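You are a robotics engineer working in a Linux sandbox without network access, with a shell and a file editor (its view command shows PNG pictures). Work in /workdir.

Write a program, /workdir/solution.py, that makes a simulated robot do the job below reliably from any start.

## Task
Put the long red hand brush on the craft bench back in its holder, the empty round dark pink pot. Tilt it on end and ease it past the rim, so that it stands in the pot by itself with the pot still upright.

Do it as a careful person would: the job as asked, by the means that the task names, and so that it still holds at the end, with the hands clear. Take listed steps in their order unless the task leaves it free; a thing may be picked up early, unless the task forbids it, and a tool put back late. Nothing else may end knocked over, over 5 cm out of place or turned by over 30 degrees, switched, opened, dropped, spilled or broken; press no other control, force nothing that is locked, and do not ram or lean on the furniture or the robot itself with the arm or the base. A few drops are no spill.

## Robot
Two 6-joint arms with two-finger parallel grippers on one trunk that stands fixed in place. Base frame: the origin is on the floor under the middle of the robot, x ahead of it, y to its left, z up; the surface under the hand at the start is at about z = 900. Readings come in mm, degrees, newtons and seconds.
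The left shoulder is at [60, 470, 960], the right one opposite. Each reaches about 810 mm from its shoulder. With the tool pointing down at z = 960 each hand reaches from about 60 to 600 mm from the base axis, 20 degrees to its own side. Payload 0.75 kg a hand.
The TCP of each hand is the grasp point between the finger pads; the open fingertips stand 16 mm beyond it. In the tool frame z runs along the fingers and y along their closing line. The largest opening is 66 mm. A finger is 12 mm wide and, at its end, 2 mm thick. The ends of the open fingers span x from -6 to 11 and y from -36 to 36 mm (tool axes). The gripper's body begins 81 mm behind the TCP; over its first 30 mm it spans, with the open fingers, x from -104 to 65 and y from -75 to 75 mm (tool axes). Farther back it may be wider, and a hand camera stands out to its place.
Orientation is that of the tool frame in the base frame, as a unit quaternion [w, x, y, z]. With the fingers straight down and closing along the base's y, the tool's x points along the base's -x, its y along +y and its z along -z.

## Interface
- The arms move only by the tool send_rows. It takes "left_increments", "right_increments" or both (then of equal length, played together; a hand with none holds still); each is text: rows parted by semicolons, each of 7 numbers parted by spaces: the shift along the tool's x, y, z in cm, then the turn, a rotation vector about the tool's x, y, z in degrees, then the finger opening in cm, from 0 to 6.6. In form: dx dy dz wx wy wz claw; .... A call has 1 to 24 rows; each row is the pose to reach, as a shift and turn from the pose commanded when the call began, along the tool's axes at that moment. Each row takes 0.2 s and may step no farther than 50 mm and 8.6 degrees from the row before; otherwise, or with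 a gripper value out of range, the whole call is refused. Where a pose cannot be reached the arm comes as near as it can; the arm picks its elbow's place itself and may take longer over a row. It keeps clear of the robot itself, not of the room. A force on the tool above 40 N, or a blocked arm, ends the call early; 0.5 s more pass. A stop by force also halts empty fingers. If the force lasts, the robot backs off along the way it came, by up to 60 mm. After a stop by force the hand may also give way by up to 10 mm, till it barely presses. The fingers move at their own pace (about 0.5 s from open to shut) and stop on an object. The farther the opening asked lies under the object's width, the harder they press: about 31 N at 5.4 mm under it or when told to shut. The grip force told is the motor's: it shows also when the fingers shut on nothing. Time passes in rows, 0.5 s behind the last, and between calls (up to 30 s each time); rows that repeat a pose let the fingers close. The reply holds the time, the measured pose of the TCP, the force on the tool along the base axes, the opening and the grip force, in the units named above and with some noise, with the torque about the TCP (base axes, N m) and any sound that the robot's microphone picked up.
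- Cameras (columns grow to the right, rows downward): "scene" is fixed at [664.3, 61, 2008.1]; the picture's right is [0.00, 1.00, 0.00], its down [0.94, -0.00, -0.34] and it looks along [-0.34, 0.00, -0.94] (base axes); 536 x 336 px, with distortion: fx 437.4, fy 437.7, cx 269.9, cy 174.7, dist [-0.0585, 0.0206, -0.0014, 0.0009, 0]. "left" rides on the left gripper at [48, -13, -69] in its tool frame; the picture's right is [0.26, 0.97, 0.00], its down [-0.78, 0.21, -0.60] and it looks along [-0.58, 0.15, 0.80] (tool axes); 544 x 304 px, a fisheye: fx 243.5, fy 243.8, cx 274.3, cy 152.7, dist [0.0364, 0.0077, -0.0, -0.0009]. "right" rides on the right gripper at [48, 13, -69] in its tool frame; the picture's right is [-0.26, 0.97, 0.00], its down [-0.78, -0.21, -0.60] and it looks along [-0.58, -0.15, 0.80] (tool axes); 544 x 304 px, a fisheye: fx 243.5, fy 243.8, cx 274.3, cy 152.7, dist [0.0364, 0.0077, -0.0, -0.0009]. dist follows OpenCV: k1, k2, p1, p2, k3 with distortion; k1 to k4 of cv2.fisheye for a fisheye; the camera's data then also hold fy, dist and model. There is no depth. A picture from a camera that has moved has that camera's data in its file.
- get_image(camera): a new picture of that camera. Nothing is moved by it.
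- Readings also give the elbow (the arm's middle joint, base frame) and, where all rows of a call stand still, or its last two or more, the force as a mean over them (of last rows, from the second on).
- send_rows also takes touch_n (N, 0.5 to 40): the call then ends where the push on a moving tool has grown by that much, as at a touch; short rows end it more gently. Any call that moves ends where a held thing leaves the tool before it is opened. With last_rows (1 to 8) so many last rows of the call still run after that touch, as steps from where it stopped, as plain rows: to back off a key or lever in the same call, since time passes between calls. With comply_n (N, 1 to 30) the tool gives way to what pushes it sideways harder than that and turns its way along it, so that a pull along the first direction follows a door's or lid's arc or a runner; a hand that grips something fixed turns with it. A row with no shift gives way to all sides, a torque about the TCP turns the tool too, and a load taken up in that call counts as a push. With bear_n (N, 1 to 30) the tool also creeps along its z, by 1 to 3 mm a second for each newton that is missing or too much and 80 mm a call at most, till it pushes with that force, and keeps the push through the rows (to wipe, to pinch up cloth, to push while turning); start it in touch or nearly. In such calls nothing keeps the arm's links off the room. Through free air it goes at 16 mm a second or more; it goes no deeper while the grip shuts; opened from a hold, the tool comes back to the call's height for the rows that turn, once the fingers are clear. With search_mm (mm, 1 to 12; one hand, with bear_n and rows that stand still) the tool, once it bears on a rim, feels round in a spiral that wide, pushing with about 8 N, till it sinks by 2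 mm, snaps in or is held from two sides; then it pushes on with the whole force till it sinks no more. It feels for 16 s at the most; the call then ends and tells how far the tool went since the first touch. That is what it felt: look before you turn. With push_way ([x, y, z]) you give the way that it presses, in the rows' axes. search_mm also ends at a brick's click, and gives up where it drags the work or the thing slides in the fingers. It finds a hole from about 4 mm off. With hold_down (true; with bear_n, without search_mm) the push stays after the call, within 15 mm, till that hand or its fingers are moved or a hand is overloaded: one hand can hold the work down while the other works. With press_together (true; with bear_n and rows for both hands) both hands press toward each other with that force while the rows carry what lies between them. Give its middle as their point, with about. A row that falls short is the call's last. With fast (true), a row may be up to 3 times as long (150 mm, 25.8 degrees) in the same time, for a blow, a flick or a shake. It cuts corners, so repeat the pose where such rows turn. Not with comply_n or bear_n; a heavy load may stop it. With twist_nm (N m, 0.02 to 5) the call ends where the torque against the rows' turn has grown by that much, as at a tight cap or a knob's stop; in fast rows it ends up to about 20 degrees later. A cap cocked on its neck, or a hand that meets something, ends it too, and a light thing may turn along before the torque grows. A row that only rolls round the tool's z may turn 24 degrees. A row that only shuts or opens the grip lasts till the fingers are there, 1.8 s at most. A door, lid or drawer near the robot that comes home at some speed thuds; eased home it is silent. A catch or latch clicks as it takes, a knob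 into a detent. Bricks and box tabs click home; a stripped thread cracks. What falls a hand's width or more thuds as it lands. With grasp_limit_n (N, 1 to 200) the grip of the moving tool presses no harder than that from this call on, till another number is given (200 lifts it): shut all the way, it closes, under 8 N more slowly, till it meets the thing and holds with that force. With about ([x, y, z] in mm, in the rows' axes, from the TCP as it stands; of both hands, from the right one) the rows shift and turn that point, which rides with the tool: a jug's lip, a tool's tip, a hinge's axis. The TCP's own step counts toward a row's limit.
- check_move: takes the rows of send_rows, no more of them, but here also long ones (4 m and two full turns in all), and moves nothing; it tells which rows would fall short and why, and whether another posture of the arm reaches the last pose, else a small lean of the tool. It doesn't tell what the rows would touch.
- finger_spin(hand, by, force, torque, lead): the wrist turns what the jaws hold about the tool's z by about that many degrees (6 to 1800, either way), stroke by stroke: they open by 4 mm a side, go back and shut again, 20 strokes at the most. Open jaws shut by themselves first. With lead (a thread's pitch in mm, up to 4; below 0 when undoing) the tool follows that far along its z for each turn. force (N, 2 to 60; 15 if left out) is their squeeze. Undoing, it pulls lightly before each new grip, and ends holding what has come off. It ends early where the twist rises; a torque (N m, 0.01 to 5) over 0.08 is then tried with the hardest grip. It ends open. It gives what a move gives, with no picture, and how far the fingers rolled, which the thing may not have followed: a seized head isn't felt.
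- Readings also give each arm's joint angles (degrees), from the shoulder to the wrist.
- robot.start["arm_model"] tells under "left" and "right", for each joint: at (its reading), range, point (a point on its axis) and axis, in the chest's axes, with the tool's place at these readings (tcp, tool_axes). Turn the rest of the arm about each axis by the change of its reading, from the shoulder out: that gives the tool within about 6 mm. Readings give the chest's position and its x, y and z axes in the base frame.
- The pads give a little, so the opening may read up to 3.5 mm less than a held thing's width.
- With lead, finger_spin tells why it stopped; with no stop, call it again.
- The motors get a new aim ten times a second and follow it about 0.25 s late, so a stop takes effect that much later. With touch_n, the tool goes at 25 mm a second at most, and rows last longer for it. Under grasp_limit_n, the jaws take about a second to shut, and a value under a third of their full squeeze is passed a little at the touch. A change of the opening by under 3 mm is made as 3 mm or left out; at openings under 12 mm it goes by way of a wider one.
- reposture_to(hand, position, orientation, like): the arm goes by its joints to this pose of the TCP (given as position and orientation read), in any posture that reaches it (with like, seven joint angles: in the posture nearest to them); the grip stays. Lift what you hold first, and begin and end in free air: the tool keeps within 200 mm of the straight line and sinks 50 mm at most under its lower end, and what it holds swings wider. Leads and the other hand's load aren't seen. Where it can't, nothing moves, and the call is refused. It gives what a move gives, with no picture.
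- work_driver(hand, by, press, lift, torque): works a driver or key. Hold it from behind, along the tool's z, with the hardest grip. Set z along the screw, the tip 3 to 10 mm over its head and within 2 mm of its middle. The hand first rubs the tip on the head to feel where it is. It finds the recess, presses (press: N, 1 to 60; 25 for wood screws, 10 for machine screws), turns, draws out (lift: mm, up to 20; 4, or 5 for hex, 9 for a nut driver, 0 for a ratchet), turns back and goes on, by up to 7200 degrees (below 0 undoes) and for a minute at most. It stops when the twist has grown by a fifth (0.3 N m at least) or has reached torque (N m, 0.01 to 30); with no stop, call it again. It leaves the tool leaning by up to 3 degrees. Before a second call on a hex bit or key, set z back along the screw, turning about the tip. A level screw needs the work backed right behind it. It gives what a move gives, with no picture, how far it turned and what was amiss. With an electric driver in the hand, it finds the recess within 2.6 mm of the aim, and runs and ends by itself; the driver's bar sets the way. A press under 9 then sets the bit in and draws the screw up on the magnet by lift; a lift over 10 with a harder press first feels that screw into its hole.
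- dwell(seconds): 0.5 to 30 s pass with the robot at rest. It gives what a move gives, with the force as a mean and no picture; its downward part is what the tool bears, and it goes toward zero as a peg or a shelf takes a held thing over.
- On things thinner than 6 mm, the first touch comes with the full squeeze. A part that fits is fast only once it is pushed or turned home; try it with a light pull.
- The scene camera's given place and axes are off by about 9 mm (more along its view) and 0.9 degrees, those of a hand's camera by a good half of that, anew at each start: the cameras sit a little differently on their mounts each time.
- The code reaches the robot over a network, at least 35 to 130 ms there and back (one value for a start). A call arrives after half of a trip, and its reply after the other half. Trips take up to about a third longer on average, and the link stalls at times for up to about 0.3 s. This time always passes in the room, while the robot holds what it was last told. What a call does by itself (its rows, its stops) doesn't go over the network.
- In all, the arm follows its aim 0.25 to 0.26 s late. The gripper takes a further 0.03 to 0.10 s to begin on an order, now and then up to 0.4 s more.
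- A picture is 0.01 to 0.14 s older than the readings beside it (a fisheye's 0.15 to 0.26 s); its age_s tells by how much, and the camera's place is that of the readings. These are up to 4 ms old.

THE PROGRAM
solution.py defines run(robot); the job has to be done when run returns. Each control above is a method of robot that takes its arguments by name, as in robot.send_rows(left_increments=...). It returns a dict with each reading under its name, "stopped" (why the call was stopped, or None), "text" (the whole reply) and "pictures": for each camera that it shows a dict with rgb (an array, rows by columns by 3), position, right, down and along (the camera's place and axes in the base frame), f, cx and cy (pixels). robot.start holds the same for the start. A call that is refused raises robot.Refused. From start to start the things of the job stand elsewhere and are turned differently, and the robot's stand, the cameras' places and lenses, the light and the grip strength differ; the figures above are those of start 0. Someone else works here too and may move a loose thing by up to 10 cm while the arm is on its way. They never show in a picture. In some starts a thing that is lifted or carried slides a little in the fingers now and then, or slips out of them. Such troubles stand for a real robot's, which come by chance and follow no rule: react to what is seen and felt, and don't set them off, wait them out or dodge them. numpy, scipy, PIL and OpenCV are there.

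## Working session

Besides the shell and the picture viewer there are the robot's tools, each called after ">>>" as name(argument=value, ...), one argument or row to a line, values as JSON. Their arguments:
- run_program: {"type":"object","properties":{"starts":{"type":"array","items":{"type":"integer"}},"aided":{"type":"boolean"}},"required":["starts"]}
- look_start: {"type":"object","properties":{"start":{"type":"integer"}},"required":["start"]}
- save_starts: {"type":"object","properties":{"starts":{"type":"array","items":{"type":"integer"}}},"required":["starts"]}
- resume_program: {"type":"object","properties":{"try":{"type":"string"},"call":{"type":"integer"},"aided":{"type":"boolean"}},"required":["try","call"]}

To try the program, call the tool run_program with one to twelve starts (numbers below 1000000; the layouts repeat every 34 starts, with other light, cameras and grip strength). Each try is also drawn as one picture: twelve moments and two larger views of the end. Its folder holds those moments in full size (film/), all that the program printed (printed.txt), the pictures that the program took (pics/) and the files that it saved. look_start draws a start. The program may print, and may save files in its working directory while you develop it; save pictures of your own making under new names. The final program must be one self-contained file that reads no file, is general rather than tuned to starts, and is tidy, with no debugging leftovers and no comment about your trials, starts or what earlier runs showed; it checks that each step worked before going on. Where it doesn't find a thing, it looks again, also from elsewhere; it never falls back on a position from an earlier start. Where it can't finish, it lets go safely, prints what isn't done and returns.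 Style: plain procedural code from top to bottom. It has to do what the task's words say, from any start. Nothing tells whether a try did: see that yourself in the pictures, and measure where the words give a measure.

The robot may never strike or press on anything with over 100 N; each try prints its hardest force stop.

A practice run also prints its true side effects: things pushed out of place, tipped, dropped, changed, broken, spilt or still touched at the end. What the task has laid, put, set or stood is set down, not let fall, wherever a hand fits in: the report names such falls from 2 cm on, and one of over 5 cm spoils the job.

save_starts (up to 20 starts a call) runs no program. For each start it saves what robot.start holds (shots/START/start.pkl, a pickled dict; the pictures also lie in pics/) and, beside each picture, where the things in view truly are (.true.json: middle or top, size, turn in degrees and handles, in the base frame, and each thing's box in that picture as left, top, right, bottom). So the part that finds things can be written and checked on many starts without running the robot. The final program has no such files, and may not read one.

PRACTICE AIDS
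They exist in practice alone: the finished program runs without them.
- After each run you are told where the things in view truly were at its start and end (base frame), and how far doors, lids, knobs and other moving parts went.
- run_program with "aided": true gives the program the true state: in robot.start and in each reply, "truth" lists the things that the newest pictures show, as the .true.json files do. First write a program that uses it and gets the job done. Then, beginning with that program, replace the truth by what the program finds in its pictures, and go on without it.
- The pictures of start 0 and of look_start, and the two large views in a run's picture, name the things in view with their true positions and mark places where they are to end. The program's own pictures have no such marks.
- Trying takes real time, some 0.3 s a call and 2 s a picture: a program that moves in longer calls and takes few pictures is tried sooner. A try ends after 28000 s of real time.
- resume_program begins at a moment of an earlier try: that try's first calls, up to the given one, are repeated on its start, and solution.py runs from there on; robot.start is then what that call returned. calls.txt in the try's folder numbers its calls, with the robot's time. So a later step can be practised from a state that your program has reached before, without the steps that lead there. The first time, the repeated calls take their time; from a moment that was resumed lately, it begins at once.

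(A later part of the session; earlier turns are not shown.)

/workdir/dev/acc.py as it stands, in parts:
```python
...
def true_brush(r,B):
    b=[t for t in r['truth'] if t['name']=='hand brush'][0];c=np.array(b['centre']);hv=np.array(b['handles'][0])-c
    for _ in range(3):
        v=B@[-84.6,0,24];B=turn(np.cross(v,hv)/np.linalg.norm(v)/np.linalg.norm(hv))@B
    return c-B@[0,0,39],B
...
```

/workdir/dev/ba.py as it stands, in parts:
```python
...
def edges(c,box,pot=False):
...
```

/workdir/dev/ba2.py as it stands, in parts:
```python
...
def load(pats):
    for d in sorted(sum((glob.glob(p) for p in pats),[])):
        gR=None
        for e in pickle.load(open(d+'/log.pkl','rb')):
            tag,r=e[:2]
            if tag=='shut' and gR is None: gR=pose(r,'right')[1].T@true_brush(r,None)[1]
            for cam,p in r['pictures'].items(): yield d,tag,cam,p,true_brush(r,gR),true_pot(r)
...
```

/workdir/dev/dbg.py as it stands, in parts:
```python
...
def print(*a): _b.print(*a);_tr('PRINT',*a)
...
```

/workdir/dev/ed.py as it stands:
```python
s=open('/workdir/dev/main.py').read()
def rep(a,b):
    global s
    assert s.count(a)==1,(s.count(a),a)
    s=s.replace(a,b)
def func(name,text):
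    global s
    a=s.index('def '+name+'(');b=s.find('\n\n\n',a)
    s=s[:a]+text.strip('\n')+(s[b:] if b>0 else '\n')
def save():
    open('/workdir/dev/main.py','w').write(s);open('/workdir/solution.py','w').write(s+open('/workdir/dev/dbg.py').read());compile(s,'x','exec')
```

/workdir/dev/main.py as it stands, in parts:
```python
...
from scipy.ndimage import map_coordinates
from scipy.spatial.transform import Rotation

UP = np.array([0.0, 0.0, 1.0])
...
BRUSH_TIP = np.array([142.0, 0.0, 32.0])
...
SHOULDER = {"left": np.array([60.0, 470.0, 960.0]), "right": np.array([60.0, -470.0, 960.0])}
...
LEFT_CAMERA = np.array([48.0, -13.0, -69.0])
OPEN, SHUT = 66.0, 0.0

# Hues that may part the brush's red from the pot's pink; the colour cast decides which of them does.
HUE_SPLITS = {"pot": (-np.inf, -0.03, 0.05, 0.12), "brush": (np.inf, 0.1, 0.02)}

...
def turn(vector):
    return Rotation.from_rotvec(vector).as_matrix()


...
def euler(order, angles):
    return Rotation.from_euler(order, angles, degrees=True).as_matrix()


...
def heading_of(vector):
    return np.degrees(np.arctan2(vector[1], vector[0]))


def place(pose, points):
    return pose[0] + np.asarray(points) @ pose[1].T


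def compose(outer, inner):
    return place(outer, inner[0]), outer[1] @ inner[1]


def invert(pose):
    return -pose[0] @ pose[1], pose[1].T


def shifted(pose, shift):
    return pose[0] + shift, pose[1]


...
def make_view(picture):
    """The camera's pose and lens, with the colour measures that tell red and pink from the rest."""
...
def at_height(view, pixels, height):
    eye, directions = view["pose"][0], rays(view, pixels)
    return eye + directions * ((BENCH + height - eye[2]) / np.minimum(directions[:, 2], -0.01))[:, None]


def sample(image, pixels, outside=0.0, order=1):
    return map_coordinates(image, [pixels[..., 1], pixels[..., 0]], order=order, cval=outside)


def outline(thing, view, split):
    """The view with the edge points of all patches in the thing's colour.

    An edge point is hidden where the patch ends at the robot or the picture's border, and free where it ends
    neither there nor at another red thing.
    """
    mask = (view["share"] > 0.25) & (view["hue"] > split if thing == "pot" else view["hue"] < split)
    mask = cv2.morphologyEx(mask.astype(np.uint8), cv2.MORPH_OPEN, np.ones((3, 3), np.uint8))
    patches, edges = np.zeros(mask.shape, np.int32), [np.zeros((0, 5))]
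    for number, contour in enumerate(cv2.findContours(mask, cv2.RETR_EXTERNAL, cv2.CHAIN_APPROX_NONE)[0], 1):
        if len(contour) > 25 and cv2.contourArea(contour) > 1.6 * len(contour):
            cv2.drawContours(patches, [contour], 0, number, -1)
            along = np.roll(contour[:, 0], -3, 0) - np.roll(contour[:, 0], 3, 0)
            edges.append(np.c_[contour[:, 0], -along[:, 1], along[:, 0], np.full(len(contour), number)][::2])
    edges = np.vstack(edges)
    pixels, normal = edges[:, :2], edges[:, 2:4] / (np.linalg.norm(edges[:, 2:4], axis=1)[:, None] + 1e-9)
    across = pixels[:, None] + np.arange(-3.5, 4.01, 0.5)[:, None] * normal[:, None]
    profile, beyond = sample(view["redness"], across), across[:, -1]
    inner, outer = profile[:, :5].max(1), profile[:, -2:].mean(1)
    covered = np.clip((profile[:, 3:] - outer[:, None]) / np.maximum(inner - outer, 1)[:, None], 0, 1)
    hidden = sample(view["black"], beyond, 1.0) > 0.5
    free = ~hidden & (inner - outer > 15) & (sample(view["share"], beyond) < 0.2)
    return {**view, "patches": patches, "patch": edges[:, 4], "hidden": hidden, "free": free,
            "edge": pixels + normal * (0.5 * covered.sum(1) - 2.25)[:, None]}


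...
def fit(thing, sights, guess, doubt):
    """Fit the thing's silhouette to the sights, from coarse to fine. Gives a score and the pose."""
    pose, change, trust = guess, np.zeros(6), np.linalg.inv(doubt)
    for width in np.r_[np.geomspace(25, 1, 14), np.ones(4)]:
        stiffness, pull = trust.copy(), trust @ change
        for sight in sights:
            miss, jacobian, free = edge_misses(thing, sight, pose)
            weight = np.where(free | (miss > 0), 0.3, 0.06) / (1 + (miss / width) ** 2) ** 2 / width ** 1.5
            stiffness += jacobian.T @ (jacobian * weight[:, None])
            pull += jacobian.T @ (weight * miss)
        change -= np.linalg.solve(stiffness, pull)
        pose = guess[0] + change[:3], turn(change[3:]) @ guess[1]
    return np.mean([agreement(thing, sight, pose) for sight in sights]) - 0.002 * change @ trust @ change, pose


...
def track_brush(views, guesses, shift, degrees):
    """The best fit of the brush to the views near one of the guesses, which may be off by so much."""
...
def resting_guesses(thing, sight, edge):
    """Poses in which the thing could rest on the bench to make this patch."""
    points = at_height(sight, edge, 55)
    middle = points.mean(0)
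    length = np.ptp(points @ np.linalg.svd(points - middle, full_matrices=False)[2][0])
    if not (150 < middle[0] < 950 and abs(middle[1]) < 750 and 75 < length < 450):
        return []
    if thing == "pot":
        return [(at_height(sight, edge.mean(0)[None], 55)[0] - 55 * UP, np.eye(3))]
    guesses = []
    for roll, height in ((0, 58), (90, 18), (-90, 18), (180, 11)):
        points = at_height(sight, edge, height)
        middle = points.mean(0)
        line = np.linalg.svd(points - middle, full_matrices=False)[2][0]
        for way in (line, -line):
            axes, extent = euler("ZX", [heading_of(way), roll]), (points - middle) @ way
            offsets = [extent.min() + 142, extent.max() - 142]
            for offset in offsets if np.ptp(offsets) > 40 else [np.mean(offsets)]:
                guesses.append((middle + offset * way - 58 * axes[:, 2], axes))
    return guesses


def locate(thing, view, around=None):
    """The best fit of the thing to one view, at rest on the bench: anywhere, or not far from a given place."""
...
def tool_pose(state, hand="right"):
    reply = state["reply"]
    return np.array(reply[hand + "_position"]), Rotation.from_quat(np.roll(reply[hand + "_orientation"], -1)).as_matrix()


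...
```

View /workdir/dev/m1.png

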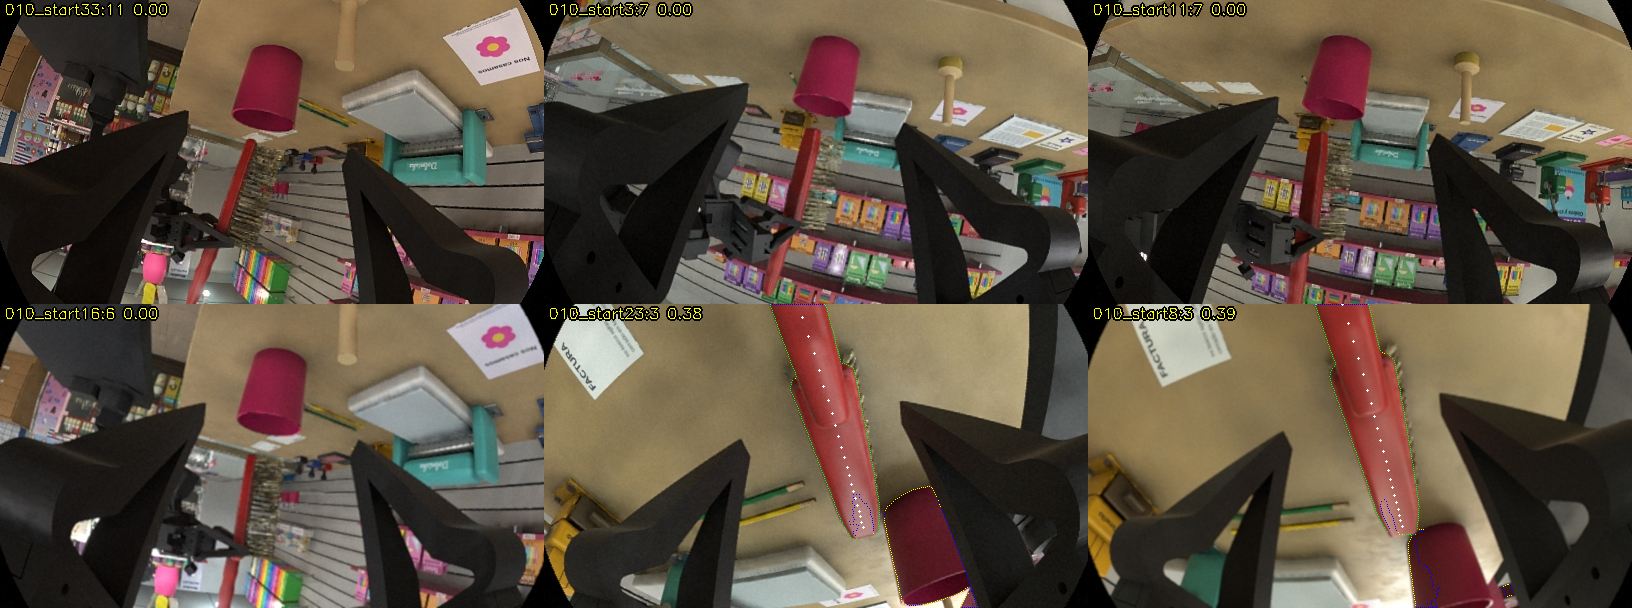

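```bash
cd /workdir; for s in 33 16 11; do grep -E -m3 -A2 'check_hold$' runs/010_start$s/trace.txt | grep track | head -1; python dev/hand.py 010_start$s | grep -E 'set_down|let_go' | sed -n 1,8p | cut -c1-112; done; python dev/acc.py 010_start5 010_start9 010_start1[035] 010_start26 | cut -c1-105 | sed 's/  */ /g'
```

```text
  82.7 < track_brush  0.26 [409, 0, 1202][34, 81, -169]
   37  46.0 let_go       gap 45.9 F 0.1 inhand   B [475.0, -289.0, 939.0] 0 P [450. 100. 955.]
   38  47.3 let_go       gap 65.8 F 0.0 inhand   B [475.0, -289.0, 939.0] 0 P [450. 100. 955.]
   71 101.2 set_down     gap 31.6 F 21.4 inhand [-10.4  -1.6   2.5] piv 13.0 B [479.0, -287.0, 1093.0] 13 P [450
   76 108.8 set_down     gap 31.9 F 21.6 inhand [-10.9  -2.8   2. ] piv 6.7 B [475.0, -287.0, 955.0] 7 P [450. 1
   78 111.0 let_go       gap 41.7 F 0.1 inhand [-18.   -2.3  21.8] piv -22.0 B [465.0, -287.0, 926.0] 114 P [450
   79 112.3 let_go       gap 65.8 F 0.2 inhand   B [457.0, -298.0, 918.0] 90 P [450. 100. 955.]
  40.7 < track_brush  0.34 [425, -2, 1188][131, 89, -77]
   44  72.0 let_go       gap 43.7 F 0.0 inhand   B [477.0, -294.0, 918.0] 90 P [450. 100. 955.]
   45  73.5 let_go       gap 65.7 F 0.0 inhand   B [477.0, -294.0, 918.0] 90 P [450. 100. 955.]
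  104 157.0 set_down     gap 21.7 F 31.1 inhand [-37.2  19.9  14. ] piv -7.4 B [457.0, -271.0, 1079.0] 88 P [450
  109 165.3 set_down     gap 21.7 F 31.7 inhand [-37.7  19.1  10.1] piv -12.7 B [480.0, -261.0, 919.0] 88 P [450
  110 166.5 let_go       gap 31.5 F 0.0 inhand [-37.1  18.7   9.5] piv -14.1 B [480.0, -260.0, 918.0] 90 P [450.
  111 167.9 let_go       gap 65.7 F 0.0 inhand   B [480.0, -260.0, 918.0] 90 P [450. 100. 955.]
  38.9 < track_brush  0.35 [410, 11, 1190][144, 88, -64]
   40  66.2 set_down     gap 35.6 F 29.0 inhand [-5.9 -1.  14.8] piv 1.3 B [494.0, -280.0, 1086.0] 17 P [450. 10
   50  79.2 let_go       gap 45.6 F 0.1 inhand   B [473.0, -310.0, 939.0] 0 P [450. 100. 955.]
   51  80.5 let_go       gap 65.7 F 0.0 inhand   B [473.0, -310.0, 939.0] 0 P [450. 100. 955.]
   88 145.2 set_down     gap 35.6 F 28.9 inhand [-5.3 -1.7 14.5] piv 5.0 B [508.0, -255.0, 1087.0] 26 P [450. 10
   94 155.4 set_down     gap 35.6 F 29.1 inhand [-5.5 -1.1 15.4] piv 1.5 B [477.0, -308.0, 947.0] 1 P [450. 100.
   98 159.0 let_go       gap 45.6 F 0.0 inhand   B [484.0, -310.0, 939.0] 0 P [450. 100. 955.]
   99 160.4 let_go       gap 65.7 F 0.1 inhand   B [484.0, -310.0, 939.0] 0 P [450. 100. 955.]
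  140 228.7 set_down     gap 35.6 F 28.7 inhand [-6.3 -1.4 15.9] piv 5.1 B [492.0, -268.0, 1080.0] 16 P [450. 10
/workdir/runs/010_start10
 true [ -2.4 12. 158. ] lean [ 0.9 -2.5] err [ 0.8 -0.7 1. ] [-0.2 0.5] sc 0.65 [0.93, 0.92] poterr 
 true [ -3.5 1.1 142. ] lean [ 0. -1.] err [ 1.8 -1. -2. ] [0. 0.2] sc 0.62 [0.93, 0.92] poterr [19.
 true [-4.6 0.3 80.9] lean [ 1.2 -0.2] err [ 2.4 -0. 0.6] [-0.3 -0.3] sc 0.57 [0.66, 0.61] poterr [ 3
 true [-5.2 0.4 22.9] lean [1.5 0.8] err [ 2.2 -0.7 3.2] [-0.7 -0.5] sc 0.35 [0.63, 0.66] poterr [ 3. 
 true [-1.8 0.6 4. ] lean [0.3 0.2] err [ 0.7 -0.1 -0.4] [ 0.1 -0. ] sc 0.32 [0.63, 0.67] poterr [ 3. 
/workdir/runs/010_start13
 true [ 11.4 27.2 142.9] lean [ 1.2 -1.5] err [0.6 0.3 2.8] [-0.4 0.2] sc 0.66 [0.93, 0.93] poterr [-2
 true [ -2.5 -1.3 135.9] lean [ 0.5 -0.3] err [ 1.8 -0. 3.1] [-0.2 -0.4] sc 0.54 [0.9, 0.94] poterr [
 true [-3.7 -3.1 73.9] lean [1.2 0.7] err [ 0.9 -0.2 5.7] [-0.5 -0.1] sc 0.49 [0.64, 0.63] poterr [-2. 
 true [-3.9 -0.4 18.9] lean [1.7 0.3] err [ 2.1 -0.6 8. ] [-0.5 -0.9] sc 0.34 [0.65, 0.61] poterr [-2. 
 true [-0. -0.1 4.1] lean [0.1 1.7] err [-1.1 1.8 11.9] [-0.3 -0.7] sc 0.32 [0.65, 0.66] poterr [-2. 
 true [ 1.2 -2.2 4. ] lean [0.3 0.6] err [-0.5 2.3 5.2] [-0. -1.2] sc 0.32 [0.64, 0.63] poterr [-2. 
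/workdir/runs/010_start15
 true [ -0.9 26.9 141.8] lean [3.2 0.7] err [ 0.3 -1.6 0.9] [-0. 0.2] sc 0.55 [0.92, 0.92] poterr [-
 true [ -1.9 -2.3 135. ] lean [-0.1 0.3] err [1.3 0.8 0.8] [-0.4 -0.1] sc 0.68 [0.88, 0.93] poterr [-2
 true [-3.6 -2.6 80.9] lean [1.5 0.2] err [2.8 0.5 5.3] [-1.4 0.5] sc 0.60 [0.6, 0.63] poterr [-2. 3.]
 true [-3. -2.6 20.9] lean [ 1.3 -0.5] err [ 2.8 -1.2 4.5] [-1. 0.3] sc 0.36 [0.64, 0.62] poterr [-2
 true [-1.2 2.2 4. ] lean [ 0.4 -0.7] err [ 0.8 -6.2 -0.7] [-0.2 1.8] sc 0.32 [0.6, 0.63] poterr [-2.
/workdir/runs/010_start26
 true [ -3.2 0.4 140. ] lean [0.3 0.1] err [2.3 1.1 1.8] [-0.5 -0.4] sc 0.61 [0.93, 0.93] poterr [-9. 
 true [ 0.5 -2.1 134. ] lean [-0.2 0.4] err [ 0.4 -1.1 1.7] [ 0.1 -0.3] sc 0.61 [0.89, 0.93] poterr 
 true [-1.2 0.9 82. ] lean [0.3 0.4] err [3. 0.8 6.4] [-0.9 -0.4] sc 0.58 [0.63, 0.61] poterr [-9. -1.
 true [-0.4 0.5 21. ] lean [0.3 0.3] err [ 1.2 -1.7 6.9] [-0.4 -0.1] sc 0.35 [0.62, 0.62] poterr [-9. 
 true [1. 1.3 4.1] lean [-0.6 0.2] err [-0.7 0.2 5.6] [ 0.3 -0.2] sc 0.35 [0.63, 0.65] poterr [-9. -
/workdir/runs/010_start5
 true [ 5. -17. 147.9] lean [2.7 1.4] err [ 0.8 -0.5 1.1] [-0.3 0. ] sc 0.57 [0.93, 0.93] poterr [0
 true [ 1.2 1.1 129. ] lean [-0.3 0.2] err [ 0.5 -1.7 1.8] [0.1 0.9] sc 0.54 [0.85, 0.91] poterr [0
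 true [-2.1 -0.1 81.9] lean [ 0.7 -0.6] err [ 1.3 -1.8 1.3] [-0.6 0.5] sc 0.42 [0.67, 0.61] poterr [0.
 true [-0.5 -0.8 29. ] lean [0.5 0.4] err [ 1.7 -0.2 1.3] [-0.5 0. ] sc 0.41 [0.61, 0.66] poterr [0. 4
 true [0.7 0.1 4. ] lean [-0.3 0.3] err [ 0.5 -0.1 -0.4] [0. 0.3] sc 0.38 [0.66, 0.57] poterr [0. 4.]
/workdir/runs/010_start9
 true [ 14.7 -17.9 156.9] lean [ 1.9 -1.1] err [-0.3 -1.8 0.7] [-0.2 0.8] sc 0.58 [0.9, 0.93] poterr [
 true [ -2.8 0.3 135.9] lean [ 0.5 -0.5] err [ 1.8 -0.1 0.9] [-0.5 0.9] sc 0.64 [0.9, 0.94] poterr [
 true [-1.6 -1.2 82. ] lean [ 0.5 -0.6] err [ 1.1 -1.6 7.6] [-0.6 0.6] sc 0.54 [0.63, 0.62] poterr [-4
 true [-2.2 -0. 17.9] lean [ 0.8 -0.3] err [ 1.4 -0.4 9.1] [-0.9 0.2] sc 0.40 [0.62, 0.62] poterr [-4
 true [0.5 1.5 4. ] lean [-0.1 -0.6] err [ 0.1 -1.5 5.8] [-0.4 0. ] sc 0.39 [0.62, 0.64] poterr [-4. -
```

```bash
cd /workdir; python - <<'EOF'
import sys;sys.path.insert(0,'dev')
from ed import *
rep('(np.inf, 0.1, 0.02)','(np.inf, 0.16, 0.09, 0.02)')
rep('''    points = at_height(sight, edge, 55)
    middle = points.mean(0)
    length = np.ptp(points @ np.linalg.svd(points - middle, full_matrices=False)[2][0])
    if not (150 < middle[0] < 950 and abs(middle[1]) < 750 and 75 < length < 450):
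        return []
    if thing == "pot":
        return [(at_height(sight, edge.mean(0)[None], 55)[0] - 55 * UP, np.eye(3))]
''','''    middle = at_height(sight, edge.mean(0)[None], 55)[0]
    length = np.hypot(*np.ptp(edge, axis=0)) / sight["focal"][0] * np.linalg.norm(middle - sight["pose"][0])
    if not (150 < middle[0] < 950 and abs(middle[1]) < 750 and 75 < length < 500):
        return []
    if thing == "pot":
        return [(middle - 55 * UP, np.eye(3))]
''')
rep('''[np.zeros((0, 5))]''','''[np.zeros((0, 6))]''')
rep('''            edges.append(np.c_[contour[:, 0], -along[:, 1], along[:, 0], np.full(len(contour), number)][::2])
''','''            sides = ConvexHull(contour[:, 0]).equations
            dent = -(contour[:, 0] @ sides[:, :2].T + sides[:, 2]).max(1)
            edges.append(np.c_[contour[:, 0], -along[:, 1], along[:, 0], np.full(len(contour), number), dent][::2])
''')
rep('''    hidden = sample(view["black"], beyond, 1.0) > 0.5
''','''    hidden = (sample(view["black"], beyond, 1.0) > 0.5) | (thing == "pot") & (edges[:, 5] > DENT)
''')
rep('from scipy.spatial.transform','from scipy.spatial import ConvexHull\nfrom scipy.spatial.transform')
rep('0.3, 0.06)','0.3, INW(width))')
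rep('OPEN, SHUT = 66.0, 0.0\n','OPEN, SHUT = 66.0, 0.0\nDENT=2.5;INW=lambda w:0.06\n')
save()
EOF
cat > dev/ev4.py <<'EOF'
import os;os.environ['OMP_NUM_THREADS']=os.environ['OPENBLAS_NUM_THREADS']='1'
from acc import *
import main as M
D=[]
for d in sorted(glob.glob('/workdir/runs/'+sys.argv[1])):
    first=None;P={}
    for e in pickle.load(open(d+'/log.pkl','rb')):
        if e[0]=='pic':P[e[2]]=e[3]['pictures'][e[1]]
        if e[0]=='move' and any(t['name']=='hand brush' for t in e[2]['truth']): r=e[2]
        if e[0]=='enter': first=None
        if e[0]=='track_brush' and first is None: first=e
        if e[0]=='measure':
            b=compose(tool_pose({'reply':r}),e[1][1]);T=true_brush(r,b[1]);pot=np.array([t for t in r['truth'] if t['name']=='pen pot'][0]['centre'])-55*UP
            D.append(([make_view(P[i]) for i,_ in first[2]],T,pot))
for cfg in sys.argv[2:]:
    exec(cfg,M.__dict__);out={}
    for k,(vs,T,pot) in enumerate(D):
        V=[];ps=[]
        for v in vs:
            sc,seen=locate('pot',v,pot);ps.append(sc)
            V.append({**v,'pose':shifted(compose(invert((seen[0],turn(np.cross(UP,seen[1][:,2])))),v['pose']),pot)})
        rng=np.random.default_rng(k);sc,b=track_brush(V,[shifted(T,rng.normal(0,4,3))],6,2.5)
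        F=euler('Z',heading_of(pot-SHOULDER['right'])-22).T;z=place(T,BRUSH_TIP)[2]-900
        out.setdefault(int(np.digitize(z,[12,50,110])),[]).append(np.r_[F@(place(b,BRUSH_TIP)-place(T,BRUSH_TIP)),sc*100,min(ps)*100])
    print(cfg)
    for k in sorted(out): e=np.array(out[k]);print(' ',k,len(e),'mean',e.mean(0).round(1),'std',e.std(0).round(1)[:3],'max',abs(e).max(0).round(1)[:3],'min',e.min(0)[3:].round())
EOF
python dev/ev4.py '010_*' 'DENT=99' 'DENT=2.5' > /tmp/a.txt & python dev/ev4.py '010_*' 'INW=lambda w:0' 'INW=lambda w:0.06*(w>4)' ; wait; cat /tmp/a.txt
```

```text
INW=lambda w:0
  0 8 mean [-0.3 -0.2  2.2 34.7 71.5] std [0.7 1.4 2. ] max [1.2 3.5 5.4] min [30. 64.]
  1 7 mean [ 2.  -0.9  4.3 36.7 73.7] std [0.6 0.4 3.1] max [3.3 1.8 9.8] min [33. 69.]
  2 7 mean [ 2.1 -0.7  4.5 53.1 74.5] std [0.9 1.3 2.7] max [3.2 2.9 8.5] min [42. 73.]
  3 14 mean [ 1.2 -0.9  0.7 60.4 90.6] std [0.9 1.3 1.3] max [3.1 4.3 2.7] min [54. 85.]
INW=lambda w:0.06*(w>4)
  0 8 mean [-0.3 -0.2  2.2 34.7 71.5] std [0.7 1.4 2. ] max [1.2 3.5 5.3] min [30. 64.]
  1 7 mean [ 2.  -0.9  4.3 36.7 73.7] std [0.6 0.4 3.1] max [3.3 1.8 9.8] min [33. 69.]
  2 7 mean [ 2.1 -0.7  4.6 53.1 74.5] std [0.9 1.3 2.7] max [3.2 3.  8.5] min [42. 73.]
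  3 14 mean [ 1.2 -0.9  0.7 60.5 90.6] std [0.9 1.3 1.2] max [3.  4.3 2.7] min [54. 85.]
DENT=99
  0 8 mean [-0.6 -0.1  2.  34.7 61.8] std [0.7 1.5 2.1] max [1.6 3.6 4.6] min [31. 57.]
  1 7 mean [ 1.9 -0.9  4.1 36.7 61.9] std [0.9 0.5 3.2] max [3.7 1.7 9.7] min [33. 61.]
  2 7 mean [ 2.1 -0.7  4.4 53.4 62. ] std [1.  1.3 2.8] max [3.2 3.  8.5] min [42. 60.]
  3 14 mean [ 1.1 -0.8  0.9 60.5 90.7] std [0.9 1.3 1.2] max [3.  4.3 2.8] min [54. 85.]
DENT=2.5
  0 8 mean [-0.6 -0.1  2.  34.7 71.5] std [0.7 1.5 2.3] max [1.6 3.3 4.6] min [31. 64.]
  1 7 mean [ 1.8 -0.8  4.3 36.5 73.8] std [0.8 0.5 3.1] max [3.3 1.7 9.8] min [33. 70.]
  2 7 mean [ 2.  -0.7  4.5 53.5 74.3] std [1.  1.3 2.6] max [3.2 3.  8.5] min [42. 73.]
  3 14 mean [ 1.1 -0.8  0.9 60.5 90.7] std [0.9 1.3 1.2] max [3.  4.3 2.8] min [54. 85.]
```

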